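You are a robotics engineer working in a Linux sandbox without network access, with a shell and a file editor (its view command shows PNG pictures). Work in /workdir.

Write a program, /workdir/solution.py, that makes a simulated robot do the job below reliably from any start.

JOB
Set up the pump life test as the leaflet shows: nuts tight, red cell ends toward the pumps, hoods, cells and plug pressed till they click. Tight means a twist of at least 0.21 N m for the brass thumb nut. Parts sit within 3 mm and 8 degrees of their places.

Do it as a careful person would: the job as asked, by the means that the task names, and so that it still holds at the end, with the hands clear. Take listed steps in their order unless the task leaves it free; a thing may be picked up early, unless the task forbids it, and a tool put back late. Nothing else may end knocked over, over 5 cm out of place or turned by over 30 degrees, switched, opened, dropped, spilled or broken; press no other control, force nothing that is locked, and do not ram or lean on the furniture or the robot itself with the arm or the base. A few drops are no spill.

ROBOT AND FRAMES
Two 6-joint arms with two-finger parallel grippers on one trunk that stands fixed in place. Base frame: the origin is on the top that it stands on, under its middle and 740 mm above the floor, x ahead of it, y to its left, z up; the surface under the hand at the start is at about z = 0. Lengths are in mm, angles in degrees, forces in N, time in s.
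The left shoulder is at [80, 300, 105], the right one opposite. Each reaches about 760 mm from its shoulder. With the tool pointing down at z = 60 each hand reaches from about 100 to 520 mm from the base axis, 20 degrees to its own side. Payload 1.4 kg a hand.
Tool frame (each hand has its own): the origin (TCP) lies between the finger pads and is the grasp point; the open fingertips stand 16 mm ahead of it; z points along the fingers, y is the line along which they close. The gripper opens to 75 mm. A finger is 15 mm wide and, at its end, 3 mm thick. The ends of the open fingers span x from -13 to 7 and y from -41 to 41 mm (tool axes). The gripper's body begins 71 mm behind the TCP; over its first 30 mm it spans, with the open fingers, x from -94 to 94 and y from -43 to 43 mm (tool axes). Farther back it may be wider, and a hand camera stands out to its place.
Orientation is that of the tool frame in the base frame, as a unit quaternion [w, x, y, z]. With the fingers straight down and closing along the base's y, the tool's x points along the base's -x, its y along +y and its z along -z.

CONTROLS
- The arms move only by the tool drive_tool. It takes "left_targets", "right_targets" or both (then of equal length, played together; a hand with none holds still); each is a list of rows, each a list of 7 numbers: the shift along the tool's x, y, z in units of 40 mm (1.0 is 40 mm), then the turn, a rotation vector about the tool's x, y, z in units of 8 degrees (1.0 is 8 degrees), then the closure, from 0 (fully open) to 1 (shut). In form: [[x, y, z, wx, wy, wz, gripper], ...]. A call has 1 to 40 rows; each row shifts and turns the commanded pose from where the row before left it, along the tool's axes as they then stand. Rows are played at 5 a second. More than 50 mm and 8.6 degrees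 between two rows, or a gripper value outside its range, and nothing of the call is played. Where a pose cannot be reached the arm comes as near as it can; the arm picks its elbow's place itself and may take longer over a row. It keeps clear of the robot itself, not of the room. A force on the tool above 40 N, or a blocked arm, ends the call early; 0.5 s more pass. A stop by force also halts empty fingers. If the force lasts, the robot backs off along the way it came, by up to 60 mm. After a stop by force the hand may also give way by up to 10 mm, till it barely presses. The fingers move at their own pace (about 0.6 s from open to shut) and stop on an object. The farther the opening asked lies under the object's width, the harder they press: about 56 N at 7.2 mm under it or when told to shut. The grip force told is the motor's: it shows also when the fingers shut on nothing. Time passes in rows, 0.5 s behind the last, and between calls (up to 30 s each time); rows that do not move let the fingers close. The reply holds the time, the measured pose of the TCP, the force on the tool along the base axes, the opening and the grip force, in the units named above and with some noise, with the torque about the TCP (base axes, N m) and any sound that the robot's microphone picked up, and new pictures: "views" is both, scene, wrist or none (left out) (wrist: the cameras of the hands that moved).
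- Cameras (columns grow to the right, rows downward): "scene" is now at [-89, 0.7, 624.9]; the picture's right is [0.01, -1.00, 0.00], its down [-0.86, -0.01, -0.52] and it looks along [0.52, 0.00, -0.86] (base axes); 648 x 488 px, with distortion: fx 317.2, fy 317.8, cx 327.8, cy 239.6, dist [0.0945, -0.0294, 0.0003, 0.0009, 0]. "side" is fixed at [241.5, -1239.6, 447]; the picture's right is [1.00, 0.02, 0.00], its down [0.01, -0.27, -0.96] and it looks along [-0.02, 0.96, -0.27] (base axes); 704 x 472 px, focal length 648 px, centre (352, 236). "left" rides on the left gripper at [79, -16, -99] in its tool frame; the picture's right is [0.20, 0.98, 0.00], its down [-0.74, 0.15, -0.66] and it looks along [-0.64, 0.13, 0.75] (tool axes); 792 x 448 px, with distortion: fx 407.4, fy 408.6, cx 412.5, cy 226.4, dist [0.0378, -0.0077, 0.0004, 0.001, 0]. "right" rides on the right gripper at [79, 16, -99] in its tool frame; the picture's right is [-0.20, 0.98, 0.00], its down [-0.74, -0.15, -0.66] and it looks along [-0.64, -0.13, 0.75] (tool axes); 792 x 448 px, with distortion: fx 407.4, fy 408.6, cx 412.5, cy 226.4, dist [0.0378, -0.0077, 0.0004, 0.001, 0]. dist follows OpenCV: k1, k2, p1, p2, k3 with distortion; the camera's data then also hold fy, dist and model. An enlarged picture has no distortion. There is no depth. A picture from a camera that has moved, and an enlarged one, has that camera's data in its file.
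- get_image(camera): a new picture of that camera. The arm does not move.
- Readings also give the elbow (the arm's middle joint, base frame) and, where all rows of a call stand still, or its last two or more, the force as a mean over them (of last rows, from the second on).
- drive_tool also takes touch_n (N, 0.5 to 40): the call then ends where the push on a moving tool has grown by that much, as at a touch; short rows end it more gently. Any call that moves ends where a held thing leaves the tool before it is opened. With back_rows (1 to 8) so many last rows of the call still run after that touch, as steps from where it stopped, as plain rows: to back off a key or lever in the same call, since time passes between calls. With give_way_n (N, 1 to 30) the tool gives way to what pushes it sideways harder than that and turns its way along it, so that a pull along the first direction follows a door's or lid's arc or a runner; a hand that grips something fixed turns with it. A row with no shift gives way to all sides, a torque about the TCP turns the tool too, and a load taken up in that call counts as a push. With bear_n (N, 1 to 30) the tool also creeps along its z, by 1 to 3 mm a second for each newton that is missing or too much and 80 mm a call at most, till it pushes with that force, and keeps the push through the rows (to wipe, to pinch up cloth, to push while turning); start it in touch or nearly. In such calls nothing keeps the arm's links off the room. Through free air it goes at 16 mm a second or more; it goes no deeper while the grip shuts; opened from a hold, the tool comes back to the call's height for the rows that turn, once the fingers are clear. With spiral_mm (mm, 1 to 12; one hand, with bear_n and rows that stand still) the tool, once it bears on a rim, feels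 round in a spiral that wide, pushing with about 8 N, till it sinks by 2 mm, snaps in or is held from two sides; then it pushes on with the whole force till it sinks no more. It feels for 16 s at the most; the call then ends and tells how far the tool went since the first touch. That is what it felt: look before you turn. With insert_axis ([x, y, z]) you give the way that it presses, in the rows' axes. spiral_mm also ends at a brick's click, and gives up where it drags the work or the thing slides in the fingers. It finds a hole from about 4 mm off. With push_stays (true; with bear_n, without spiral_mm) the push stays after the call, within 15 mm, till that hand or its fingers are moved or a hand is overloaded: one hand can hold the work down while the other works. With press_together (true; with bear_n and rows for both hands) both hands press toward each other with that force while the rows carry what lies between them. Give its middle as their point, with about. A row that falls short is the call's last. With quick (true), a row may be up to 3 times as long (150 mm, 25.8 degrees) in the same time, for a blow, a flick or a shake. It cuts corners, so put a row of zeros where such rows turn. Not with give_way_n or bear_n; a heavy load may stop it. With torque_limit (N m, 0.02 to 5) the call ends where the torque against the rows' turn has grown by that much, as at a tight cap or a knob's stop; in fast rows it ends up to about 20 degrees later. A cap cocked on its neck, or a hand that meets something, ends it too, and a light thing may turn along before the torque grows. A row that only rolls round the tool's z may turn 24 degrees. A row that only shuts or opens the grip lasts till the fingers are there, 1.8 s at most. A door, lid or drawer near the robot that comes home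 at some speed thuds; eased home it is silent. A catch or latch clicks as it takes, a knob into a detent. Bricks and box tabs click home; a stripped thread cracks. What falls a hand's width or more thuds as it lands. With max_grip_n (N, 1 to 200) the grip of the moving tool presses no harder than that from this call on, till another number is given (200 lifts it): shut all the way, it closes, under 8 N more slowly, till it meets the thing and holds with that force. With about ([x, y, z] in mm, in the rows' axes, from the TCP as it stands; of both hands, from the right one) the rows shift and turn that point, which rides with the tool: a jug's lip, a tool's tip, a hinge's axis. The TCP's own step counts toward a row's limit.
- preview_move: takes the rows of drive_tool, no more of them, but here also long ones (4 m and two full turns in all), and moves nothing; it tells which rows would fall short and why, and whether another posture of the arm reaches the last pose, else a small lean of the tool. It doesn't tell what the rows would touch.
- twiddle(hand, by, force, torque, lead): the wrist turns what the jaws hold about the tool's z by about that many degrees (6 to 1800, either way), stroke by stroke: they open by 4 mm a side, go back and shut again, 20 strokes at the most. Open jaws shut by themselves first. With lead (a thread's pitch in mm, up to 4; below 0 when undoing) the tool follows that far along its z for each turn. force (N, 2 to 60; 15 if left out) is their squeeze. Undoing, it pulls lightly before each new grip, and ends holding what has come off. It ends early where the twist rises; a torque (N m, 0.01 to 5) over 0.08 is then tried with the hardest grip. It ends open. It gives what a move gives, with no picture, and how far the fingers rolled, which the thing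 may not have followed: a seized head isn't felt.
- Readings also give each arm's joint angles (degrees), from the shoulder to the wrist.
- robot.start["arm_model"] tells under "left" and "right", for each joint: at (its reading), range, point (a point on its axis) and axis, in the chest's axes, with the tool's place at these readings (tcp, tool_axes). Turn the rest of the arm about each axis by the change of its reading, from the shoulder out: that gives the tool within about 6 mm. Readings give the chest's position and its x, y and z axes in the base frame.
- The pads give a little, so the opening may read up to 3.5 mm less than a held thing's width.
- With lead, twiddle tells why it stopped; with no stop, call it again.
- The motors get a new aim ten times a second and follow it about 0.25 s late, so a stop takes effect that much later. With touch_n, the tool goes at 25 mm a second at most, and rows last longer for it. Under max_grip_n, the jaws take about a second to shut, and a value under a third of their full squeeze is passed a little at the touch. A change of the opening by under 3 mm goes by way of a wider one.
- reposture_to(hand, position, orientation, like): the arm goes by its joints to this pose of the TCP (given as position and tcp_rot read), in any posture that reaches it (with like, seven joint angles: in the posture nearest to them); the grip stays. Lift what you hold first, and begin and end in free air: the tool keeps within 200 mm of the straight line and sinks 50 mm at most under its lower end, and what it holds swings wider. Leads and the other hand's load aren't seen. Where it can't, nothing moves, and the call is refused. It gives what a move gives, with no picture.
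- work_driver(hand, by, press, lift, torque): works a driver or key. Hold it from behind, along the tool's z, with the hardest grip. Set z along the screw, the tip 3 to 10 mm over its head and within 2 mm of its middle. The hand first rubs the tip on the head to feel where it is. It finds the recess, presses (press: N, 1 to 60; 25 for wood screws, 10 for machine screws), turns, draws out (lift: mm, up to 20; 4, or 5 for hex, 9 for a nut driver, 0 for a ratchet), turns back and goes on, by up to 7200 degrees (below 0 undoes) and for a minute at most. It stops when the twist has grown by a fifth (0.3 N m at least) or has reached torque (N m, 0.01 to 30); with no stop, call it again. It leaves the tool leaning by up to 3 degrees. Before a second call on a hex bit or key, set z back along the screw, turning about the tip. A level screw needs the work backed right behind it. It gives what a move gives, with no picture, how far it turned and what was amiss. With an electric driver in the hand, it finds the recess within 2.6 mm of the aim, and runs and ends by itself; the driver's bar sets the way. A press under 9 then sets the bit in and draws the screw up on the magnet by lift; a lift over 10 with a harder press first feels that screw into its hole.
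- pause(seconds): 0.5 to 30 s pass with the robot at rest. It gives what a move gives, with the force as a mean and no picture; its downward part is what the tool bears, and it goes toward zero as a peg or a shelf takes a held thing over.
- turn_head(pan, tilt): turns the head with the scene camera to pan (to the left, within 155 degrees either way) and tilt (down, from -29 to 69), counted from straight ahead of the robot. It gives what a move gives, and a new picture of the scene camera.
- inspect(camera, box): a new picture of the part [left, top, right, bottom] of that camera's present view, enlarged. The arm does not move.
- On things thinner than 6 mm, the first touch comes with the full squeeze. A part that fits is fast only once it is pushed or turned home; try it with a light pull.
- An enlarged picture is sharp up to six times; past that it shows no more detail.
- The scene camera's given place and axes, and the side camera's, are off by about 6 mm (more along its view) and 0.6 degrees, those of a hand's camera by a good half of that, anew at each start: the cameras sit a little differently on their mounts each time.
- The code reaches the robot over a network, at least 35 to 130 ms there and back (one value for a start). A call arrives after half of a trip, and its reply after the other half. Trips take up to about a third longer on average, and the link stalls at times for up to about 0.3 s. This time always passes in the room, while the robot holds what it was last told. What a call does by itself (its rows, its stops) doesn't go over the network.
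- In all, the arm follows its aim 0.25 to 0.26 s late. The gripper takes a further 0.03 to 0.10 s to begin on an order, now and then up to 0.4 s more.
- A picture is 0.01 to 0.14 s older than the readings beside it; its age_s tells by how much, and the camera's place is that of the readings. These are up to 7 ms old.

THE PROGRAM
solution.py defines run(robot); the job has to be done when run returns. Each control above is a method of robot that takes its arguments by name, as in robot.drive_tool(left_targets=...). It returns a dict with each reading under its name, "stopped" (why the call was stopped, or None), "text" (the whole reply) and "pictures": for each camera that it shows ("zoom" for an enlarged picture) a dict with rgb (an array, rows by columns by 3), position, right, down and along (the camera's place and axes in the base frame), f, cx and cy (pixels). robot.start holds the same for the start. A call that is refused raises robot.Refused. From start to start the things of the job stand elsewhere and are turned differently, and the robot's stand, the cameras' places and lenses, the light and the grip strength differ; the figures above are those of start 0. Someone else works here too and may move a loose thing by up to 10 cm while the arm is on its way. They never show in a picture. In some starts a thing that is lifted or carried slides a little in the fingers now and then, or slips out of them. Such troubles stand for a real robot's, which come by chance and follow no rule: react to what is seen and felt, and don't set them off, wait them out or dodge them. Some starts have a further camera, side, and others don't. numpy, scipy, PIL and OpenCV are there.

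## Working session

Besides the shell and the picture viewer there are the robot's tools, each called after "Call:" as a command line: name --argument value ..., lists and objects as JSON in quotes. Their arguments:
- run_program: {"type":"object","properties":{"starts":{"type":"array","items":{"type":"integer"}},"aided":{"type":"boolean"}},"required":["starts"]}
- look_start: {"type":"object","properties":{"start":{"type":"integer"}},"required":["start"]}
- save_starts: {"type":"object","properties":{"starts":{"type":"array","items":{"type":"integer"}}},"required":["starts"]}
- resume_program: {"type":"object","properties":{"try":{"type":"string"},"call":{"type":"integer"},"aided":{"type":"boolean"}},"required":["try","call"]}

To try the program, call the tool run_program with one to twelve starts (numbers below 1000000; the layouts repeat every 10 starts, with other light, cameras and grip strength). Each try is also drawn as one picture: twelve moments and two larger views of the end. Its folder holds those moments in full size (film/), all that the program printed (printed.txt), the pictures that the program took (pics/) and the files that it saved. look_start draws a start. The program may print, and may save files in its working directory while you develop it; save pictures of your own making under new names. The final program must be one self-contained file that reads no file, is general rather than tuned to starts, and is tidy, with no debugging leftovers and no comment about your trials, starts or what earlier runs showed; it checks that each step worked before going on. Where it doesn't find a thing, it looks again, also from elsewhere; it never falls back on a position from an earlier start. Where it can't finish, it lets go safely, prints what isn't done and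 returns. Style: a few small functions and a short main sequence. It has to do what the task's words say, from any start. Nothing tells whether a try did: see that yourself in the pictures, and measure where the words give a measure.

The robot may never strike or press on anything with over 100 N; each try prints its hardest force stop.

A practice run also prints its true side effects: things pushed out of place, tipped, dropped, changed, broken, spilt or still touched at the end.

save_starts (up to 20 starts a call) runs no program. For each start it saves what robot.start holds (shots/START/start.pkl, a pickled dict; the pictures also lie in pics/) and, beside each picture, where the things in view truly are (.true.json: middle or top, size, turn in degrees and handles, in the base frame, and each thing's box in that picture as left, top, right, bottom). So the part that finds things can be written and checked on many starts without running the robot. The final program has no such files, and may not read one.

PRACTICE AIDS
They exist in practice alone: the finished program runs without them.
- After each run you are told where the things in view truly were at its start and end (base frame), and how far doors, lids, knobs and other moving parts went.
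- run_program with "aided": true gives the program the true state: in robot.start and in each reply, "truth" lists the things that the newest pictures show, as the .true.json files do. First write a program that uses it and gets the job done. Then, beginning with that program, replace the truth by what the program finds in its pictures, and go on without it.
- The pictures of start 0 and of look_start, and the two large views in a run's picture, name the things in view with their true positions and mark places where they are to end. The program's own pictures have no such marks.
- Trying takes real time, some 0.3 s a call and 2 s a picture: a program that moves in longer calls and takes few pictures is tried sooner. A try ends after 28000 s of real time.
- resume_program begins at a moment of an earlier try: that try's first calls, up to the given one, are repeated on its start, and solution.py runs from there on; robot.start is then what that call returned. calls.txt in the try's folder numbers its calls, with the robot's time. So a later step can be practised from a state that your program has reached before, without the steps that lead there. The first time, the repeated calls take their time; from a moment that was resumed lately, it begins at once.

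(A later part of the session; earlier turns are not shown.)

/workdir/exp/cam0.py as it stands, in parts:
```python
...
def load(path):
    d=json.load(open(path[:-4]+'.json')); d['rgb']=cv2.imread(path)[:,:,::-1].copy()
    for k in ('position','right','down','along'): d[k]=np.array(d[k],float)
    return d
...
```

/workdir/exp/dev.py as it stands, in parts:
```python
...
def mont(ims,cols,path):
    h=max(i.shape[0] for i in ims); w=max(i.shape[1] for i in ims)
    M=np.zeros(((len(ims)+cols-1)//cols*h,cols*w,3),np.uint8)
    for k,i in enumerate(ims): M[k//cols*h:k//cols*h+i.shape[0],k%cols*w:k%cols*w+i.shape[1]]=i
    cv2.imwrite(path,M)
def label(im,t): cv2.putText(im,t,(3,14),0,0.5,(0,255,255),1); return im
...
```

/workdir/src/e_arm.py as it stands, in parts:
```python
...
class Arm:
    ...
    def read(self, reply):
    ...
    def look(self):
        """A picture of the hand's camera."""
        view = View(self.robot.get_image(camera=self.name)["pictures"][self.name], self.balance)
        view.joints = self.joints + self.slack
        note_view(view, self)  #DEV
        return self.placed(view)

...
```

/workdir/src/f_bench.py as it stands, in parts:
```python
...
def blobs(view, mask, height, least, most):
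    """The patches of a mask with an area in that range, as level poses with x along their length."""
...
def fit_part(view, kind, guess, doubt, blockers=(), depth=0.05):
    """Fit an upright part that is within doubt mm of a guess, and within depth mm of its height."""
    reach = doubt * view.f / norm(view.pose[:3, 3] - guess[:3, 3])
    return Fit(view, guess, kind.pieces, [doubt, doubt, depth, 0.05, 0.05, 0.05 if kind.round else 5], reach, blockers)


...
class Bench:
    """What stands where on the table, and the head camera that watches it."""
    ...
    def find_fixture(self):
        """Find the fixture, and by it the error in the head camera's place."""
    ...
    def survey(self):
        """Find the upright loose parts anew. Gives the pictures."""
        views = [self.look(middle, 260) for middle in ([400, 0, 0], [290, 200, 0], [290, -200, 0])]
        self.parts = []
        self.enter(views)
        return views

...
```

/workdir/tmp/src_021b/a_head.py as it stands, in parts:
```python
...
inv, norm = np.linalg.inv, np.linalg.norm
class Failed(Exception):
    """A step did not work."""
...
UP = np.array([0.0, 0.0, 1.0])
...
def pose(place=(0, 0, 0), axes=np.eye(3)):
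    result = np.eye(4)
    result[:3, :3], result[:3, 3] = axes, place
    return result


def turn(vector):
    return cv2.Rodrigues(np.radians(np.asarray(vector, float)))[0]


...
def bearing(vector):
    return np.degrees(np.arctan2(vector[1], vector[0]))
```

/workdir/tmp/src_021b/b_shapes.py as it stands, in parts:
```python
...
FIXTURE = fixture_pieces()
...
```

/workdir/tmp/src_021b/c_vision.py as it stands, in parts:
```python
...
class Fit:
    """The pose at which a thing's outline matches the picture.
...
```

```bash
cd /workdir && cp -r src tmp/src_028 && cat > exp/light.py <<'E'
import sys,os
exec(open('/workdir/exp/off.py').read())
import time
class Fake:
    """inspect by enlarging the start picture"""
    def __init__(s,d):
        s.start=dict(pictures=dict(scene=load(d+'/pics/000_scene.png'))); s.p=s.start['pictures']['scene']
    def turn_head(s,**k): raise Failed('nofix')
    def inspect(s,camera,box):
        p=s.p; l,t,r,b=box; k=min(648/(r-l),488/(b-t)); cx=(p['cx']-(l+r)/2)*k+324; cy=(p['cy']-(t+b)/2)*k+244
        ideal=np.array([[p['f']*k,0,cx-.5],[0,p['f']*k,cy-.5],[0,0,1]]); lens=np.array([[p['f'],0,p['cx']-.5],[0,p['fy'],p['cy']-.5],[0,0,1]])
        m=cv2.initUndistortRectifyMap(lens,np.array(p['dist'],float),None,ideal,(648,488),cv2.CV_32FC1)
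        q={n:p[n] for n in ('position','right','down','along')}; q.update(f=p['f']*k,cx=cx,cy=cy,rgb=cv2.remap(p['rgb'],*m,cv2.INTER_CUBIC))
        return dict(pictures=dict(zoom=q))
class Replay:
    def __init__(s,d):
        s.start=dict(pictures=dict(scene=load(d+'/pics/000_scene.png'))); s.z=sorted(glob.glob(d+'/pics/0*_zoom.png'))
    def turn_head(s,**k): raise Failed('nofix')
    def inspect(s,camera,box): return dict(pictures=dict(zoom=load(s.z.pop(0))))
def one(d):
    rb=(Fake if d.startswith('shots') else Replay)(d); b=Bench(rb)
    try: b.find_fixture()
    except Failed: return d,None
    t=time.time(); vs=b.survey(); t=time.time()-t
    out=[]
    for p in b.parts:
        out.append((p.kind.name,p.pose[:3,3],max(fit_part(v,p.kind,p.pose,2).support for v in vs)))
    return d,dict(fix=b.fixture,bal=b.balance,parts=out,t=t)
if __name__=='__main__':
    from multiprocessing import Pool
    cv2.setNumThreads(1)
    if sys.argv[1]=='shots': ds=sorted(glob.glob('shots/*'))
    else:
        ds={}
        for d in sorted(glob.glob('runs/0*')):
            if int(d[5:8])>=10 and os.path.exists(d+'/pics/008_zoom.png') and os.path.exists(d+'/pics/005_zoom.png') and os.path.exists(d+'/pics/000_scene.png'): ds[d.split('start')[1]]=d
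        ds=list(ds.values())
    with Pool(2) as P: res=dict(P.map(one,ds,1))
    pickle.dump(res,open(sys.argv[2],'wb'))
E
cat > exp/light2.py <<'E'
import sys,pickle,collections,numpy as np
np.set_printoptions(precision=2,suppress=True)
ref=pickle.load(open('tmp/l_runs0.pkl','rb')); res=pickle.load(open(sys.argv[1],'rb'))
lay=lambda d:int(d[-1])
T={}
for d,r in ref.items():
    if r and len(r['parts'])==20: T[lay(d)]=r['parts']
print(len(res),'starts; no fixture:',[d for d,r in res.items() if not r],'time %.1f'%np.mean([r['t'] for r in res.values() if r]))
sup=collections.defaultdict(list)
for l in range(10):
    ds=[d for d in res if lay(d)==l and res[d]]
    for n,p,_ in T[l]:
        s={d:max([q[2] for q in res[d]['parts'] if q[0]==n and np.linalg.norm(q[1]-p)<12],default=0) for d in ds}
        miss=[d for d in ds if not s[d]]
        if len(miss)<len(ds)*.5:
            sup[n]+=[x for x in s.values() if x]
            if miss: print('miss',l,n,p.round(),[d[-4:] for d in miss],'of',len(ds),'median %.2f'%np.median([x for x in s.values() if x]))
    for d in ds:
        for q in res[d]['parts']:
            if not any(n==q[0] and np.linalg.norm(q[1]-p)<12 for n,p,_ in T[l]): print('FALSE',d,q)
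for n,s in sup.items(): print(n,len(s),np.percentile(s,[0,1,5,50]))
E
export OMP_NUM_THREADS=1; time python3 exp/light.py runs tmp/l_runs0.pkl && python3 exp/light2.py tmp/l_runs0.pkl; time python3 exp/light.py shots tmp/l_shots0.pkl && python3 exp/light2.py tmp/l_shots0.pkl
```

```text
47 starts; no fixture: [] time 2.1
miss 0 socket [165. 280.   0.] ['t240', 't250'] of 5 median 0.98
miss 0 socket [294. 198.   0.] ['t240', 't250'] of 5 median 1.00
miss 0 socket [151. 148.   0.] ['t240', 't250'] of 5 median 0.95
miss 0 socket [299. 310.   0.] ['t240', 't250'] of 5 median 1.00
miss 0 pump [390. 227.   8.] ['t240', 't250'] of 5 median 0.90
miss 0 pump [451. 227.   8.] ['t240', 't250'] of 5 median 0.90
miss 0 pump [390. 287.   8.] ['t240', 't250'] of 5 median 0.90
miss 0 pump [450. 287.   8.] ['t240', 't250'] of 5 median 0.89
miss 0 bar [471.   9.  14.] ['t240', 't250'] of 5 median 0.89
miss 0 nut [ 143. -233.    0.] ['t240', 't250'] of 5 median 0.95
miss 0 nut [ 295. -342.    0.] ['t240', 't250'] of 5 median 0.97
miss 0 hood [ 174. -163.    0.] ['t240', 't250'] of 5 median 0.95
miss 0 hood [ 290. -185.    0.] ['t240', 't250'] of 5 median 0.98
miss 0 hood [ 234. -284.    0.] ['t240', 't250'] of 5 median 0.98
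miss 0 hood [ 120. -127.    0.] ['t240', 't250'] of 5 median 0.93
miss 0 cell [ 451. -186.   13.] ['t240', 't250'] of 5 median 0.86
miss 0 cell [ 450. -278.   13.] ['t240', 't250'] of 5 median 0.74
miss 0 cell [ 450. -232.   13.] ['t240', 't250'] of 5 median 0.73
miss 0 cell [ 451. -324.   13.] ['t240', 't250'] of 5 median 0.86
miss 0 plug [ 352. -225.    0.] ['t240', 't250'] of 5 median 1.00
FALSE runs/021_start240 ('socket', array([280.69, 181.91,   0.  ]), np.float64(0.9850746268656716))
FALSE runs/021_start240 ('socket', array([152.18, 263.31,   0.  ]), np.float64(0.9846153846153847))
FALSE runs/021_start240 ('socket', array([286.04, 294.41,   0.  ]), np.float64(1.0))
FALSE runs/021_start240 ('socket', array([138.08, 131.86,   0.  ]), np.float64(0.9516129032258065))
FALSE runs/021_start240 ('pump', array([437.34, 211.33,   8.  ]), np.float64(0.9230769230769231))
FALSE runs/021_start240 ('pump', array([377.16, 211.13,   8.  ]), np.float64(0.9074074074074074))
FALSE runs/021_start240 ('pump', array([376.89, 271.2 ,   8.  ]), np.float64(0.896551724137931))
FALSE runs/021_start240 ('pump', array([437.12, 271.34,   8.  ]), np.float64(0.9375))
FALSE runs/021_start240 ('bar', array([458.14,  -6.46,  14.  ]), np.float64(0.9016949152542373))
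FALSE runs/021_start240 ('nut', array([ 130.48, -249.42,    0.  ]), np.float64(0.9210526315789473))
FALSE runs/021_start240 ('nut', array([ 282.78, -358.13,    0.  ]), np.float64(0.9375))
FALSE runs/021_start240 ('hood', array([ 162.09, -179.33,    0.  ]), np.float64(0.9523809523809523))
FALSE runs/021_start240 ('hood', array([ 277.19, -200.64,    0.  ]), np.float64(0.9827586206896551))
FALSE runs/021_start240 ('hood', array([ 222.19, -300.61,    0.  ]), np.float64(0.9814814814814815))
FALSE runs/021_start240 ('hood', array([ 107.48, -143.72,    0.  ]), np.float64(1.0))
FALSE runs/021_start240 ('cell', array([ 438.68, -201.81,   13.2 ]), np.float64(0.8611111111111112))
FALSE runs/021_start240 ('cell', array([ 439.17, -340.11,   13.2 ]), np.float64(0.8888888888888888))
FALSE runs/021_start240 ('cell', array([ 437.86, -247.86,   13.2 ]), np.float64(0.7090909090909091))
FALSE runs/021_start240 ('cell', array([ 438.05, -294.08,   13.2 ]), np.float64(0.9166666666666666))
FALSE runs/021_start240 ('plug', array([ 340.16, -240.5 ,    0.  ]), np.float64(1.0))
FALSE runs/022_start250 ('socket', array([154.26, 264.29,   0.  ]), np.float64(0.953125))
FALSE runs/022_start250 ('socket', array([281.71, 181.05,   0.  ]), np.float64(0.9464285714285714))
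FALSE runs/022_start250 ('socket', array([288.61, 293.56,   0.  ]), np.float64(1.0))
FALSE runs/022_start250 ('socket', array([138.43, 132.99,   0.  ]), np.float64(1.0))
FALSE runs/022_start250 ('pump', array([378.57, 209.  ,   8.  ]), np.float64(0.8972697143196624))
FALSE runs/022_start250 ('pump', array([438.75, 208.41,   8.  ]), np.float64(0.9090909090909091))
FALSE runs/022_start250 ('pump', array([439.42, 268.55,   8.  ]), np.float64(0.9090909090909091))
FALSE runs/022_start250 ('pump', array([379.21, 269.19,   8.  ]), np.float64(0.8405250001160383))
FALSE runs/022_start250 ('bar', array([456.62,  -9.72,  14.  ]), np.float64(0.8908296943231441))
FALSE runs/022_start250 ('nut', array([ 125.81, -248.24,    0.  ]), np.float64(0.9736842105263158))
FALSE runs/022_start250 ('nut', array([ 276.45, -358.87,    0.  ]), np.float64(0.9696969696969697))
FALSE runs/022_start250 ('hood', array([ 158.22, -178.67,    0.  ]), np.float64(0.953125))
FALSE runs/022_start250 ('hood', array([ 273.05, -201.53,    0.  ]), np.float64(0.9807692307692307))
FALSE runs/022_start250 ('hood', array([ 216.7 , -300.48,    0.  ]), np.float64(0.9577083188377891))
FALSE runs/022_start250 ('hood', array([ 104.09, -142.14,    0.  ]), np.float64(0.8620689655172413))
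FALSE runs/022_start250 ('cell', array([ 434.53, -204.91,   13.2 ]), np.float64(0.8648648648648649))
FALSE runs/022_start250 ('cell', array([ 433.17, -342.93,   13.2 ]), np.float64(0.868421052631579))
FALSE runs/022_start250 ('cell', array([ 433.04, -250.87,   13.2 ]), np.float64(0.7017543859649122))
FALSE runs/022_start250 ('cell', array([ 432.82, -296.92,   13.2 ]), np.float64(0.7142857142857143))
FALSE runs/022_start250 ('plug', array([ 335.48, -242.19,    0.  ]), np.float64(1.0))
miss 1 socket [189. 249.   0.] ['t251'] of 5 median 0.97
miss 1 socket [263. 273.   0.] ['t251'] of 5 median 0.99
miss 1 socket [132. 333.   0.] ['t251'] of 5 median 0.72
miss 1 socket [126. 217.   0.] ['t251'] of 5 median 0.83
miss 1 pump [336. 329.   8.] ['t251'] of 5 median 0.85
miss 1 pump [336. 269.   8.] ['t251'] of 5 median 0.87
miss 1 pump [396. 329.   8.] ['t251'] of 5 median 0.89
miss 1 pump [396. 269.   8.] ['t251'] of 5 median 0.91
miss 1 bar [417.  49.  14.] ['t251'] of 5 median 0.90
miss 1 nut [ 306. -155.    0.] ['t251'] of 5 median 0.98
miss 1 nut [ 315. -295.    0.] ['t251'] of 5 median 0.97
miss 1 hood [ 148. -250.    0.] ['t251'] of 5 median 0.90
miss 1 hood [ 151. -176.    0.] ['t251'] of 5 median 0.92
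miss 1 hood [ 214. -235.    0.] ['t251'] of 5 median 0.93
miss 1 hood [ 145. -120.    0.] ['t251'] of 5 median 0.93
miss 1 cell [ 397. -144.   13.] ['t251'] of 5 median 0.87
miss 1 cell [ 396. -190.   13.] ['t251'] of 5 median 0.71
miss 1 cell [ 400. -251.   13.] ['t251'] of 5 median 0.72
miss 1 cell [ 397. -282.   13.] ['t251'] of 5 median 0.88
miss 1 plug [ 259. -228.    0.] ['t251'] of 5 median 1.00
FALSE runs/021_start241 ('hood', array([406.88, 282.64,   0.  ]), np.float64(0.7037037037037037))
FALSE runs/028_start251 ('socket', array([208.83, 244.27,   0.  ]), np.float64(0.9380648847457699))
FALSE runs/028_start251 ('socket', array([145.69, 211.72,   0.  ]), np.float64(0.8819135745542851))
FALSE runs/028_start251 ('socket', array([282.17, 267.24,   0.  ]), np.float64(0.8690980571733722))
FALSE runs/028_start251 ('socket', array([152.09, 327.77,   0.  ]), np.float64(0.7085664521507563))
FALSE runs/028_start251 ('pump', array([355.67, 323.17,   8.  ]), np.float64(0.8870967741935484))
FALSE runs/028_start251 ('pump', array([415.81, 322.95,   8.  ]), np.float64(0.9239190676564555))
FALSE runs/028_start251 ('pump', array([355.53, 262.95,   8.  ]), np.float64(0.9243485493120238))
FALSE runs/028_start251 ('pump', array([415.7 , 262.89,   8.  ]), np.float64(0.9591836734693877))
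FALSE runs/028_start251 ('bar', array([434.68,  42.79,  14.  ]), np.float64(0.8980263157894737))
FALSE runs/028_start251 ('nut', array([ 323.68, -160.83,    0.  ]), np.float64(1.0))
FALSE runs/028_start251 ('nut', array([ 332.36, -301.59,    0.  ]), np.float64(0.96875))
FALSE runs/028_start251 ('hood', array([ 168.26, -180.93,    0.  ]), np.float64(0.8696781091556909))
FALSE runs/028_start251 ('hood', array([ 162.48, -124.9 ,    0.  ]), np.float64(0.9206262543526106))
FALSE runs/028_start251 ('hood', array([ 164.57, -255.11,    0.  ]), np.float64(0.8650366601249081))
FALSE runs/028_start251 ('hood', array([ 231.31, -239.8 ,    0.  ]), np.float64(0.9077668941575844))
FALSE runs/028_start251 ('cell', array([ 416.51, -257.32,   13.2 ]), np.float64(0.8166666666666667))
FALSE runs/028_start251 ('cell', array([ 413.16, -196.13,   13.2 ]), np.float64(0.7796610169491526))
FALSE runs/028_start251 ('cell', array([ 413.83, -150.05,   13.2 ]), np.float64(0.8648648648648649))
FALSE runs/028_start251 ('cell', array([ 413.56, -288.16,   13.2 ]), np.float64(0.8421052631578947))
FALSE runs/028_start251 ('plug', array([ 275.74, -233.92,    0.  ]), np.float64(1.0))
FALSE runs/017_start222 ('socket', array([283.26, 199.62,   0.  ]), np.float64(1.0))
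FALSE runs/017_start222 ('socket', array([269.19, 266.2 ,   0.  ]), np.float64(1.0))
FALSE runs/017_start222 ('socket', array([142.02, 235.23,   0.  ]), np.float64(0.920650976362041))
FALSE runs/017_start222 ('socket', array([148.59, 104.78,   0.  ]), np.float64(0.9428571428571428))
FALSE runs/017_start222 ('pump', array([382.95, 210.97,   8.  ]), np.float64(0.9137931034482759))
FALSE runs/017_start222 ('pump', array([443.07, 211.26,   8.  ]), np.float64(0.8939393939393939))
FALSE runs/017_start222 ('pump', array([442.82, 271.31,   8.  ]), np.float64(0.8620689655172413))
FALSE runs/017_start222 ('pump', array([382.64, 271.06,   8.  ]), np.float64(0.8604176027808387))
FALSE runs/017_start222 ('bar', array([463.98,  -8.75,  14.  ]), np.float64(0.8854625550660793))
FALSE runs/017_start222 ('nut', array([ 205.75, -360.99,    0.  ]), np.float64(0.8857142857142857))
FALSE runs/017_start222 ('nut', array([ 314.77, -369.27,    0.  ]), np.float64(0.9375))
FALSE runs/017_start222 ('hood', array([ 175.8 , -191.46,    0.  ]), np.float64(0.9523809523809523))
FALSE runs/017_start222 ('hood', array([ 346.18, -198.35,    0.  ]), np.float64(0.9824561403508771))
FALSE runs/017_start222 ('hood', array([ 233.24, -274.08,    0.  ]), np.float64(1.0))
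FALSE runs/017_start222 ('hood', array([ 309.76, -307.44,    0.  ]), np.float64(1.0))
FALSE runs/017_start222 ('cell', array([ 444.85, -201.87,   13.2 ]), np.float64(0.8648648648648649))
FALSE runs/017_start222 ('cell', array([ 444.11, -248.  ,   13.2 ]), np.float64(0.7272727272727273))
FALSE runs/017_start222 ('cell', array([ 433.79, -339.93,   13.2 ]), np.float64(0.8648648648648649))
FALSE runs/017_start222 ('cell', array([ 451.07, -278.95,   13.2 ]), np.float64(0.72))
FALSE runs/017_start222 ('plug', array([ 311.98, -245.35,    0.  ]), np.float64(1.0))
FALSE runs/020_start232 ('socket', array([279.7, 201. ,   0. ]), np.float64(0.9534287126485624))
FALSE runs/020_start232 ('socket', array([145.99, 104.7 ,   0.  ]), np.float64(1.0))
FALSE runs/020_start232 ('socket', array([138.12, 235.01,   0.  ]), np.float64(0.8999942323285062))
FALSE runs/020_start232 ('socket', array([264.91, 267.34,   0.  ]), np.float64(1.0))
FALSE runs/020_start232 ('pump', array([379.46, 213.41,   8.  ]), np.float64(0.8904109589041096))
FALSE runs/020_start232 ('pump', array([439.58, 214.33,   8.  ]), np.float64(0.9122807017543859))
FALSE runs/020_start232 ('pump', array([378.51, 273.48,   8.  ]), np.float64(0.8852459016393442))
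FALSE runs/020_start232 ('pump', array([438.66, 274.37,   8.  ]), np.float64(0.8785827028535608))
FALSE runs/020_start232 ('bar', array([462.7 ,  -5.37,  14.  ]), np.float64(0.9198113207547169))
FALSE runs/020_start232 ('nut', array([ 317.45, -367.6 ,    0.  ]), np.float64(0.9696969696969697))
FALSE runs/020_start232 ('nut', array([ 208.12, -360.61,    0.  ]), np.float64(0.9142857142857143))
FALSE runs/020_start232 ('hood', array([ 234.73, -273.02,    0.  ]), np.float64(0.9818181818181818))
FALSE runs/020_start232 ('hood', array([ 311.75, -305.51,    0.  ]), np.float64(0.9814814814814815))
FALSE runs/020_start232 ('hood', array([ 346.87, -196.16,    0.  ]), np.float64(0.9310344827586207))
FALSE runs/020_start232 ('hood', array([ 176.47, -191.07,    0.  ]), np.float64(0.9090909090909091))
FALSE runs/020_start232 ('cell', array([ 445.52, -198.62,   13.2 ]), np.float64(0.8809523809523809))
FALSE runs/020_start232 ('cell', array([ 445.47, -244.66,   13.2 ]), np.float64(0.7192982456140351))
FALSE runs/020_start232 ('cell', array([ 452.73, -275.5 ,   13.2 ]), np.float64(0.7017543859649122))
FALSE runs/020_start232 ('plug', array([ 313.32, -243.53,    0.  ]), np.float64(1.0))
FALSE runs/021_start242 ('socket', array([283.21, 198.77,   0.  ]), np.float64(1.0))
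FALSE runs/021_start242 ('socket', array([269.16, 265.44,   0.  ]), np.float64(1.0))
FALSE runs/021_start242 ('socket', array([142.07, 234.35,   0.  ]), np.float64(0.9330043351489532))
FALSE runs/021_start242 ('socket', array([148.79, 103.85,   0.  ]), np.float64(0.9180327868852459))
FALSE runs/021_start242 ('pump', array([382.95, 210.42,   8.  ]), np.float64(0.8887207076682165))
FALSE runs/021_start242 ('pump', array([443.08, 210.69,   8.  ]), np.float64(0.9090909090909091))
FALSE runs/021_start242 ('pump', array([442.87, 270.82,   8.  ]), np.float64(0.8822385647643809))
FALSE runs/021_start242 ('pump', array([382.73, 270.4 ,   8.  ]), np.float64(0.8302513241079456))
FALSE runs/021_start242 ('bar', array([464.18,  -9.38,  14.  ]), np.float64(0.898989898989899))
FALSE runs/021_start242 ('nut', array([ 206.19, -362.35,    0.  ]), np.float64(0.9428571428571428))
FALSE runs/021_start242 ('nut', array([ 315.76, -370.27,    0.  ]), np.float64(0.96875))
FALSE runs/021_start242 ('hood', array([ 176.15, -192.47,    0.  ]), np.float64(0.96875))
FALSE runs/021_start242 ('hood', array([ 346.52, -199.18,    0.  ]), np.float64(0.9655172413793104))
FALSE runs/021_start242 ('hood', array([ 233.62, -274.96,    0.  ]), np.float64(0.9814814814814815))
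FALSE runs/021_start242 ('hood', array([ 310.31, -308.25,    0.  ]), np.float64(0.9615384615384616))
FALSE runs/021_start242 ('cell', array([ 445.31, -202.61,   13.2 ]), np.float64(0.8611111111111112))
FALSE runs/021_start242 ('cell', array([ 444.62, -248.68,   13.2 ]), np.float64(0.7142857142857143))
FALSE runs/021_start242 ('cell', array([ 434.41, -340.65,   13.2 ]), np.float64(0.8648648648648649))
FALSE runs/021_start242 ('cell', array([ 451.45, -279.69,   13.2 ]), np.float64(0.7857142857142857))
FALSE runs/021_start242 ('plug', array([ 312.48, -246.16,    0.  ]), np.float64(1.0))
FALSE runs/022_start252 ('socket', array([155.86, 235.13,   0.  ]), np.float64(1.0))
FALSE runs/022_start252 ('socket', array([296.49, 197.73,   0.  ]), np.float64(0.9629629629629629))
FALSE runs/022_start252 ('socket', array([283.39, 264.5 ,   0.  ]), np.float64(1.0))
FALSE runs/022_start252 ('socket', array([160.72, 104.62,   0.  ]), np.float64(0.9263612403571018))
FALSE runs/022_start252 ('pump', array([396.38, 207.92,   8.  ]), np.float64(0.9117647058823529))
FALSE runs/022_start252 ('pump', array([456.48, 207.39,   8.  ]), np.float64(0.9090909090909091))
FALSE runs/022_start252 ('pump', array([396.86, 267.97,   8.  ]), np.float64(0.895451551986643))
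FALSE runs/022_start252 ('pump', array([457.03, 267.48,   8.  ]), np.float64(0.9090909090909091))
FALSE runs/022_start252 ('bar', array([474.6 , -12.91,  14.  ]), np.float64(0.9296482412060302))
FALSE runs/022_start252 ('nut', array([ 211.84, -362.25,    0.  ]), np.float64(1.0))
< truncated lines 172-1053 >
...[282.46, 235.05,   0.  ]), np.float64(0.7046255390678936))
FALSE shots/257 ('hood', array([ 122.32, -168.31,    0.  ]), np.float64(0.9166666666666666))
FALSE shots/257 ('hood', array([ 210.22, -228.77,    0.  ]), np.float64(0.8387096774193549))
FALSE shots/257 ('hood', array([ 267.48, -232.01,    0.  ]), np.float64(0.8269230769230769))
FALSE shots/257 ('plug', array([ 345.67, -325.97,    0.  ]), np.float64(0.75))
miss 8 socket [150. 264.   0.] ['1018', 's/18'] of 13 median 0.87
miss 8 socket [218. 188.   0.] ['s/18'] of 13 median 0.80
miss 8 socket [320. 209.   0.] ['1018', '1028', '1048'] of 13 median 0.78
miss 8 socket [293. 275.   0.] ['1018', '1028'] of 13 median 0.85
miss 8 bar [468.  -8.  14.] ['1018', '1028', '1038', '1088'] of 13 median 0.73
miss 8 hood [ 194. -207.    0.] ['s/18'] of 13 median 0.89
miss 8 hood [ 353. -218.    0.] ['s/18'] of 13 median 0.93
miss 8 hood [ 269. -224.    0.] ['s/18'] of 13 median 0.89
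miss 8 hood [ 341. -327.    0.] ['s/18'] of 13 median 0.90
miss 8 plug [ 326. -274.    0.] ['1038', 's/18'] of 13 median 0.91
FALSE shots/1018 ('socket', array([138.25, 259.25,   0.  ]), np.float64(0.890625))
FALSE shots/1058 ('pump', array([441.  , 280.35,   8.  ]), np.float64(0.7378713752555144))
FALSE shots/18 ('socket', array([152.8 , 250.53,   0.  ]), np.float64(0.9614730863515679))
FALSE shots/18 ('socket', array([222.68, 175.57,   0.  ]), np.float64(0.9473684210526315))
FALSE shots/18 ('hood', array([ 365.26, -228.23,    0.  ]), np.float64(0.9166666666666666))
FALSE shots/18 ('hood', array([ 206.21, -220.06,    0.  ]), np.float64(0.9230769230769231))
FALSE shots/18 ('hood', array([ 354.33, -337.78,    0.  ]), np.float64(0.96))
FALSE shots/18 ('hood', array([ 280.68, -235.93,    0.  ]), np.float64(0.92))
FALSE shots/18 ('plug', array([ 338.3 , -285.03,    0.  ]), np.float64(0.9130434782608695))
FALSE shots/1009 ('nut', array([ 303.35, -358.26,    0.  ]), np.float64(0.6451612903225806))
FALSE shots/1009 ('hood', array([ 298.57, -207.33,    0.  ]), np.float64(1.0))
FALSE shots/1009 ('hood', array([ 243.26, -209.97,    0.  ]), np.float64(0.9607843137254902))
FALSE shots/1009 ('hood', array([ 349.39, -219.22,    0.  ]), np.float64(0.8596491228070176))
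FALSE shots/1009 ('cell', array([ 447.95, -191.99,   13.2 ]), np.float64(0.6764705882352942))
FALSE shots/1009 ('cell', array([ 447.  , -285.05,   13.2 ]), np.float64(0.7222222222222222))
FALSE shots/1009 ('plug', array([ 278.2 , -307.64,    0.  ]), np.float64(1.0))
FALSE shots/1039 ('socket', array([309.51, 332.4 ,   0.  ]), np.float64(0.8))
FALSE shots/1039 ('socket', array([189.84, 209.49,   0.  ]), np.float64(0.75))
FALSE shots/1039 ('bar', array([479.32,  -3.13,  14.  ]), np.float64(0.6763432529516804))
FALSE shots/1039 ('hood', array([ 254.3 , -214.69,    0.  ]), np.float64(0.819672131147541))
FALSE shots/1039 ('hood', array([ 309.99, -212.1 ,    0.  ]), np.float64(0.7068965517241379))
FALSE shots/1049 ('socket', array([242.28, 296.37,   0.  ]), np.float64(0.864406779661017))
FALSE shots/1049 ('socket', array([246.49, 191.48,   0.  ]), np.float64(0.8571428571428571))
FALSE shots/1049 ('socket', array([298.  , 329.34,   0.  ]), np.float64(0.8392857142857143))
FALSE shots/1049 ('socket', array([178.73, 207.12,   0.  ]), np.float64(0.7333333333333333))
FALSE shots/1049 ('pump', array([384.18, 272.4 ,   8.  ]), np.float64(0.7758620689655172))
FALSE shots/1049 ('pump', array([384.53, 212.2 ,   8.  ]), np.float64(0.7272727272727273))
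FALSE shots/1049 ('pump', array([444.66, 212.53,   8.  ]), np.float64(0.7636363636363637))
FALSE shots/1049 ('bar', array([465.44,  -7.5 ,  14.  ]), np.float64(0.7821654303398672))
FALSE shots/1049 ('hood', array([ 179.1 , -157.32,    0.  ]), np.float64(0.7962962962962963))
FALSE shots/1049 ('hood', array([ 240.52, -218.24,    0.  ]), np.float64(0.8113207547169812))
FALSE shots/1049 ('hood', array([ 346.77, -227.74,    0.  ]), np.float64(0.76))
FALSE shots/1049 ('hood', array([ 295.86, -215.57,    0.  ]), np.float64(0.7450980392156863))
FALSE shots/1049 ('plug', array([ 275.8 , -316.43,    0.  ]), np.float64(0.96))
FALSE shots/1059 ('socket', array([186.58, 206.55,   0.  ]), np.float64(0.95))
FALSE shots/1059 ('socket', array([253.98, 190.83,   0.  ]), np.float64(0.9642857142857143))
FALSE shots/1059 ('socket', array([250.13, 295.96,   0.  ]), np.float64(0.9298245614035088))
FALSE shots/1059 ('socket', array([305.75, 328.88,   0.  ]), np.float64(0.9454545454545454))
FALSE shots/1059 ('pump', array([391.7, 272.1,   8. ]), np.float64(0.8070175438596491))
FALSE shots/1059 ('pump', array([452.38, 212.07,   8.  ]), np.float64(0.746031746031746))
FALSE shots/1059 ('pump', array([392.11, 212.01,   8.  ]), np.float64(0.7884040620575895))
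FALSE shots/1059 ('pump', array([452.39, 272.24,   8.  ]), np.float64(0.8048780487804879))
FALSE shots/1059 ('bar', array([473.04,  -8.23,  14.  ]), np.float64(0.7438827314307759))
FALSE shots/1059 ('nut', array([ 309.89, -367.04,    0.  ]), np.float64(0.7037576658882309))
FALSE shots/1059 ('hood', array([ 186.77, -158.05,    0.  ]), np.float64(0.9516129032258065))
FALSE shots/1059 ('hood', array([ 303.42, -216.23,    0.  ]), np.float64(0.9607843137254902))
FALSE shots/1059 ('hood', array([ 248.57, -219.21,    0.  ]), np.float64(0.9230769230769231))
FALSE shots/1059 ('hood', array([ 354.12, -228.12,    0.  ]), np.float64(0.8103448275862069))
FALSE shots/1059 ('plug', array([ 283.18, -316.57,    0.  ]), np.float64(1.0))
FALSE shots/1069 ('socket', array([196.39, 208.48,   0.  ]), np.float64(0.9137931034482759))
FALSE shots/1069 ('socket', array([263.58, 192.13,   0.  ]), np.float64(0.8727272727272727))
FALSE shots/1069 ('socket', array([260.62, 297.39,   0.  ]), np.float64(0.8421052631578947))
FALSE shots/1069 ('socket', array([317.09, 329.67,   0.  ]), np.float64(0.8148148148148148))
FALSE shots/1069 ('bar', array([480.48,  -8.72,  14.  ]), np.float64(0.7057385205180143))
FALSE shots/1069 ('hood', array([ 254.27, -217.69,    0.  ]), np.float64(0.8823529411764706))
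FALSE shots/1069 ('hood', array([ 309.63, -215.59,    0.  ]), np.float64(0.84))
FALSE shots/1069 ('hood', array([ 193.22, -156.02,    0.  ]), np.float64(0.9056603773584906))
FALSE shots/1069 ('hood', array([ 360.5 , -228.03,    0.  ]), np.float64(0.8541666666666666))
FALSE shots/1069 ('plug', array([ 287.99, -315.77,    0.  ]), np.float64(0.75))
FALSE shots/1079 ('socket', array([167.21, 207.94,   0.  ]), np.float64(0.8990742034662141))
FALSE shots/1079 ('socket', array([235.11, 192.97,   0.  ]), np.float64(0.8448275862068966))
FALSE shots/1079 ('socket', array([230.28, 298.15,   0.  ]), np.float64(0.8))
FALSE shots/1079 ('socket', array([285.58, 331.58,   0.  ]), np.float64(0.7931034482758621))
FALSE shots/1079 ('pump', array([372.58, 276.1 ,   8.  ]), np.float64(0.7333333333333333))
FALSE shots/1079 ('pump', array([433.8 , 216.37,   8.  ]), np.float64(0.6896551724137931))
FALSE shots/1079 ('hood', array([ 171.42, -156.12,    0.  ]), np.float64(0.8412698412698413))
FALSE shots/1079 ('hood', array([ 233.62, -216.55,    0.  ]), np.float64(0.9074074074074074))
FALSE shots/1079 ('hood', array([ 288.79, -213.08,    0.  ]), np.float64(0.7735849056603774))
FALSE shots/1079 ('hood', array([ 339.58, -224.56,    0.  ]), np.float64(0.75))
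FALSE shots/1079 ('plug', array([ 269.54, -313.66,    0.  ]), np.float64(0.8076923076923077))
FALSE shots/1089 ('socket', array([190.21, 204.98,   0.  ]), np.float64(0.9310344827586207))
FALSE shots/1089 ('socket', array([258.01, 189.31,   0.  ]), np.float64(0.8363636363636363))
FALSE shots/1089 ('socket', array([254.2 , 294.58,   0.  ]), np.float64(0.8070175438596491))
FALSE shots/1089 ('socket', array([310.56, 328.2 ,   0.  ]), np.float64(0.7636363636363637))
FALSE shots/1089 ('bar', array([477.19,  -9.31,  14.  ]), np.float64(0.7447459137570535))
FALSE shots/1089 ('hood', array([ 189.7 , -158.78,    0.  ]), np.float64(0.8451436140400427))
FALSE shots/1089 ('hood', array([ 306.82, -217.19,    0.  ]), np.float64(0.8823529411764706))
FALSE shots/1089 ('hood', array([ 251.31, -219.47,    0.  ]), np.float64(0.7884615384615384))
FALSE shots/1089 ('hood', array([ 357.5 , -229.17,    0.  ]), np.float64(0.7346938775510204))
FALSE shots/1089 ('plug', array([ 286.2 , -317.83,    0.  ]), np.float64(0.96))
FALSE shots/1099 ('bar', array([476.63,  -3.25,  14.  ]), np.float64(0.6786724701294635))
FALSE shots/1099 ('hood', array([ 355.9, -223. ,    0. ]), np.float64(0.86))
FALSE shots/1109 ('socket', array([250.85, 186.1 ,   0.  ]), np.float64(0.9818181818181818))
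FALSE shots/1109 ('socket', array([303.83, 324.05,   0.  ]), np.float64(0.9464285714285714))
FALSE shots/1109 ('socket', array([247.23, 291.25,   0.  ]), np.float64(0.9137931034482759))
FALSE shots/1109 ('socket', array([183.3, 202. ,   0. ]), np.float64(0.8833333333333333))
FALSE shots/1109 ('pump', array([389.14, 266.77,   8.  ]), np.float64(0.8823529411764706))
FALSE shots/1109 ('pump', array([449.41, 206.78,   8.  ]), np.float64(0.7014925373134329))
FALSE shots/1109 ('pump', array([389.27, 206.44,   8.  ]), np.float64(0.6896551724137931))
FALSE shots/1109 ('pump', array([449.78, 266.87,   8.  ]), np.float64(0.7777777777777778))
FALSE shots/1109 ('bar', array([469.35, -13.97,  14.  ]), np.float64(0.6846531806184551))
FALSE shots/1109 ('hood', array([ 181.74, -162.78,    0.  ]), np.float64(0.8833333333333333))
FALSE shots/1109 ('hood', array([ 243.09, -223.99,    0.  ]), np.float64(0.9056603773584906))
FALSE shots/1109 ('hood', array([ 298.14, -221.51,    0.  ]), np.float64(0.8431372549019608))
FALSE shots/1109 ('hood', array([ 348.79, -233.62,    0.  ]), np.float64(0.74))
FALSE shots/1109 ('plug', array([ 277.45, -321.76,    0.  ]), np.float64(0.64))
FALSE shots/1119 ('socket', array([193.22, 205.18,   0.  ]), np.float64(0.8676112419174098))
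FALSE shots/1119 ('socket', array([260.84, 189.26,   0.  ]), np.float64(0.9122807017543859))
FALSE shots/1119 ('socket', array([257.03, 294.62,   0.  ]), np.float64(0.7931034482758621))
FALSE shots/1119 ('socket', array([313.36, 327.36,   0.  ]), np.float64(0.75))
FALSE shots/1119 ('pump', array([459.24, 270.38,   8.  ]), np.float64(0.6832310492554503))
FALSE shots/1119 ('bar', array([478.69, -10.74,  14.  ]), np.float64(0.7108195897803204))
FALSE shots/1119 ('hood', array([ 253.5 , -220.64,    0.  ]), np.float64(0.9811320754716981))
FALSE shots/1119 ('hood', array([ 191.98, -159.41,    0.  ]), np.float64(0.9056603773584906))
FALSE shots/1119 ('hood', array([ 308.47, -217.89,    0.  ]), np.float64(0.8867924528301887))
FALSE shots/1119 ('hood', array([ 359.16, -230.23,    0.  ]), np.float64(0.7))
FALSE shots/1119 ('plug', array([ 287.3 , -318.52,    0.  ]), np.float64(0.7692307692307693))
FALSE shots/19 ('socket', array([247.56, 294.25,   0.  ]), np.float64(0.96888360507097))
FALSE shots/19 ('socket', array([184.21, 204.87,   0.  ]), np.float64(0.9))
FALSE shots/19 ('socket', array([303.6 , 327.56,   0.  ]), np.float64(0.9090909090909091))
FALSE shots/19 ('socket', array([251.86, 189.36,   0.  ]), np.float64(0.9275404580259893))
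FALSE shots/19 ('pump', array([450.01, 210.53,   8.  ]), np.float64(0.7553519828611054))
FALSE shots/19 ('pump', array([389.69, 210.67,   8.  ]), np.float64(0.7769349476446084))
FALSE shots/19 ('pump', array([389.54, 270.87,   8.  ]), np.float64(0.8235294117647058))
FALSE shots/19 ('pump', array([449.82, 270.91,   8.  ]), np.float64(0.7522580191925178))
FALSE shots/19 ('bar', array([471.06,  -9.58,  14.  ]), np.float64(0.7770513584922237))
FALSE shots/19 ('hood', array([ 184.39, -159.61,    0.  ]), np.float64(0.9454545454545454))
FALSE shots/19 ('hood', array([ 301.16, -217.66,    0.  ]), np.float64(0.8135593220338984))
FALSE shots/19 ('hood', array([ 246.04, -220.44,    0.  ]), np.float64(0.8113207547169812))
FALSE shots/19 ('hood', array([ 352.23, -229.66,    0.  ]), np.float64(0.7))
FALSE shots/19 ('plug', array([ 281.6 , -318.26,    0.  ]), np.float64(1.0))
FALSE shots/239 ('socket', array([188.7 , 207.71,   0.  ]), np.float64(0.8714285714285714))
FALSE shots/239 ('socket', array([307.65, 330.89,   0.  ]), np.float64(0.9272727272727272))
FALSE shots/239 ('socket', array([256.46, 192.19,   0.  ]), np.float64(0.8484848484848485))
FALSE shots/239 ('socket', array([251.83, 297.37,   0.  ]), np.float64(0.8947368421052632))
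FALSE shots/239 ('pump', array([454.59, 214.96,   8.  ]), np.float64(0.7407407407407407))
FALSE shots/239 ('pump', array([393.91, 274.49,   8.  ]), np.float64(0.6956521739130435))
FALSE shots/239 ('pump', array([454.35, 275.19,   8.  ]), np.float64(0.75))
FALSE shots/239 ('bar', array([476.94,  -5.39,  14.  ]), np.float64(0.7002118333725936))
FALSE shots/239 ('hood', array([ 253.54, -217.67,    0.  ]), np.float64(0.9180327868852459))
FALSE shots/239 ('hood', array([ 191.36, -157.07,    0.  ]), np.float64(0.9056603773584906))
FALSE shots/239 ('hood', array([ 308.39, -214.45,    0.  ]), np.float64(0.82))
FALSE shots/239 ('hood', array([ 359.52, -226.27,    0.  ]), np.float64(0.8))
FALSE shots/239 ('plug', array([ 288.53, -315.09,    0.  ]), np.float64(0.96))
FALSE shots/259 ('socket', array([228.19, 308.8 ,   0.  ]), np.float64(0.9176713672201499))
FALSE shots/259 ('socket', array([232.36, 203.66,   0.  ]), np.float64(0.896551724137931))
FALSE shots/259 ('socket', array([164.92, 219.23,   0.  ]), np.float64(0.8470415009650536))
FALSE shots/259 ('socket', array([284.21, 342.53,   0.  ]), np.float64(0.8070175438596491))
FALSE shots/259 ('pump', array([370.2 , 225.66,   8.  ]), np.float64(0.6896551724137931))
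FALSE shots/259 ('bar', array([452.61,   5.8 ,  14.  ]), np.float64(0.785470130397877))
FALSE shots/259 ('hood', array([ 228.01, -205.67,    0.  ]), np.float64(0.9433962264150944))
FALSE shots/259 ('hood', array([ 166.25, -145.01,    0.  ]), np.float64(0.859375))
FALSE shots/259 ('hood', array([ 283.2 , -202.81,    0.  ]), np.float64(0.9038461538461539))
FALSE shots/259 ('hood', array([ 334.25, -214.77,    0.  ]), np.float64(0.7959183673469388))
FALSE shots/259 ('plug', array([ 263.41, -303.29,    0.  ]), np.float64(1.0))
FALSE shots/9 ('socket', array([179.84, 208.06,   0.  ]), np.float64(0.85))
FALSE shots/9 ('socket', array([243.37, 297.43,   0.  ]), np.float64(0.8553318622935667))
FALSE shots/9 ('socket', array([247.8 , 192.36,   0.  ]), np.float64(0.8070175438596491))
FALSE shots/9 ('socket', array([299.69, 330.58,   0.  ]), np.float64(0.7454545454545455))
FALSE shots/9 ('hood', array([ 297.29, -214.92,    0.  ]), np.float64(1.0))
FALSE shots/9 ('hood', array([ 180.73, -156.78,    0.  ]), np.float64(0.9056603773584906))
FALSE shots/9 ('hood', array([ 242.29, -217.79,    0.  ]), np.float64(0.9622641509433962))
FALSE shots/9 ('hood', array([ 347.81, -226.85,    0.  ]), np.float64(0.82))
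FALSE shots/9 ('plug', array([ 276.75, -315.27,    0.  ]), np.float64(0.92))
socket 203 [0.66 0.67 0.72 0.84]
bar 39 [0.68 0.69 0.69 0.73]
hood 229 [0.72 0.74 0.78 0.89]
plug 53 [0.68 0.7  0.75 0.91]
real	1m0.871s
user	1m56.219s
sys	0m0.927s

real	2m50.548s
user	5m30.513s
sys	0m2.426s
```

```bash
cd /workdir && cat > exp/light2.py <<'E'
import sys,pickle,collections,numpy as np
np.set_printoptions(precision=2,suppress=True)
def get(f):
    R=pickle.load(open(f,'rb'))
    for r in R.values():
        if r: F=np.linalg.inv(r['fix']); r['parts']=[(n,F[:3,:3]@p+F[:3,3],s) for n,p,s in r['parts']]
    return R
ref=get('tmp/l_runs0.pkl'); res=get(sys.argv[1])
lay=lambda d:int(d[-1]); nm=lambda d:d.replace('start','/').split('/')[-1]
T={}
for d,r in ref.items():
    if r and sorted(collections.Counter(p[0] for p in r['parts']).values())==[1,1,2,4,4,4,4]: T[lay(d)]=r['parts']
print(len(res),'starts; no fixture:',[nm(d) for d,r in res.items() if not r],'time %.1f'%np.mean([r['t'] for r in res.values() if r]))
sup=collections.defaultdict(list); M=collections.defaultdict(list); FP=collections.defaultdict(list)
for l in range(10):
    ds=[d for d in res if lay(d)==l and res[d]]
    for n,p,_ in T[l]:
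        s={d:max([q[2] for q in res[d]['parts'] if q[0]==n and np.linalg.norm(q[1]-p)<12],default=0) for d in ds}
        miss=[d for d in ds if not s[d]]
        if len(miss)<len(ds)*.5:
            sup[n]+=[x for x in s.values() if x]; M[n]+=map(nm,miss)
    for d in ds:
        for q in res[d]['parts']:
            if not any(n==q[0] and np.linalg.norm(q[1]-p)<12 for n,p,_ in T[l]): FP[q[0]].append('%s(%.0f,%.0f %.2f)'%(nm(d),*q[1][:2],q[2]))
for n,s in sup.items(): print(n,len(s),np.percentile(s,[0,1,5,50]),'miss',len(M[n]),' '.join(M[n])[:300],'| false',len(FP[n]),' '.join(FP[n])[:300])
E
python3 exp/light2.py tmp/l_runs0.pkl; python3 exp/light2.py tmp/l_shots0.pkl
```

```text
47 starts; no fixture: [] time 2.1
socket 188 [0.69 0.71 0.81 0.98] miss 0  | false 1 264(84,222 0.67)
pump 187 [0.79 0.81 0.84 0.89] miss 1 264 | false 0 
bar 47 [0.88 0.88 0.89 0.89] miss 0  | false 0 
nut 94 [0.68 0.82 0.87 0.95] miss 0  | false 0 
hood 188 [0.8  0.83 0.87 0.95] miss 0  | false 2 241(158,231 0.70) 268(160,291 0.70)
cell 188 [0.69 0.69 0.7  0.86] miss 0  | false 0 
plug 47 [1. 1. 1. 1.] miss 0  | false 0 
158 starts; no fixture: ['1', '1000', '1007', '1015', '1019', '1022', '1027', '1029', '1040', '1044', '1061', '1065', '1075', '1076', '1080', '1082', '1100', '1108', '13', '231', '256', '258', '5'] time 2.1
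socket 500 [0.66 0.68 0.72 0.85] miss 22 1050 211 1081 241 1092 1092 1092 1043 1034 14 254 1014 1084 15 7 1018 1028 1048 1018 1028 1039 1039 | false 0 
pump 162 [0.62 0.67 0.68 0.74] miss 80 1050 1060 1090 1110 1050 1060 1070 1090 1110 101 1021 1041 1051 1081 1111 211 1021 1041 1051 1081 1111 211 1072 1092 2 252 1072 1092 2 1032 1042 1072 1092 1042 1052 1072 1092 252 1003 1053 1073 1093 253 3 1004 1014 1094 1104 14 1014 1034 1104 1114 14 1014 1034 1084 1104 1114 1055 15 1055 15 1055 108 | false 0 
bar 107 [0.67 0.68 0.68 0.75] miss 28 1050 1090 1041 1081 1111 211 251 1072 1092 1003 1073 1014 1074 1114 14 1085 15 1006 1056 1047 257 7 1018 1028 1038 1088 1079 9 | false 0 
hood 538 [0.69 0.73 0.78 0.9 ] miss 2 257 1039 | false 1 1107(159,291 0.58)
plug 133 [0.64 0.67 0.75 0.91] miss 2 1006 1038 | false 0 
```

```bash
cd /workdir && cat > exp/fx2.py <<'E'
__name__='x'; exec(open('/workdir/exp/light.py').read())
ims=[]
for s in ['1', '1000', '1007', '1015', '1019', '1022', '1027', '1029', '1040', '1044', '1061', '1065', '1075', '1076', '1080', '1082', '1100', '1108', '13', '231', '256', '258', '5','1092']:
    b=Bench(Fake('shots/'+s)); v=b.look([300,0,0],270); r,g,bl=cv2.split(v.rgb); out=[]
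    for ratio in (2.3,1.8,1.5):
        m=(r>ratio*g)&(r>ratio*.87*bl)&(r>50)&(g-bl<.16*r)
        reds=np.array([x[:3,3] for x in blobs(v,m,26,120,700)]); fits=[]
        for left,right in itertools.permutations(reds,2):
            four=np.linspace(left,right,4)
            if left[1]>right[1] and abs(norm(left-right)-150)<12 and norm(four[:,None]-reds,axis=2).min(1).max()<6:
                guess = pose(four.mean(0), turn(UP * (bearing(left - right) - 90))) @ pose([5, 0, -26])
                fits.append(Fit(v, guess, FIXTURE, [15, 15, 15, 1.5, 1.5, 2], 15).support)
        out.append(max(fits,default=0))
    print(s,np.array(out))
    ims.append(label(cv2.resize(np.clip(v.rgb[:330,:,::-1],0,255).astype(np.uint8),None,fx=.5,fy=.5,interpolation=cv2.INTER_AREA),s))
mont(ims,4,'tmp/see.png')
E
python3 exp/fx2.py
```

```text
1 [0.   0.69 0.68]
1000 [0.   0.66 0.66]
1007 [0.66 0.66 0.66]
1015 [0.   0.67 0.67]
1019 [0.   0.66 0.66]
1022 [0.  0.7 0.7]
1027 [0.   0.7  0.71]
1029 [0.   0.73 0.73]
1040 [0.  0.7 0.7]
1044 [0.   0.66 0.65]
1061 [0.   0.65 0.65]
1065 [0.67 0.67 0.67]
1075 [0.61 0.61 0.61]
1076 [0.   0.72 0.72]
1080 [0.   0.68 0.69]
1082 [0.  0.7 0.7]
1100 [0.   0.7  0.71]
1108 [0.   0.67 0.67]
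13 [0.68 0.68 0.68]
231 [0.   0.65 0.65]
256 [0.   0.67 0.68]
258 [0.   0.64 0.64]
5 [0.   0.68 0.67]
1092 [0.65 0.65 0.65]
```

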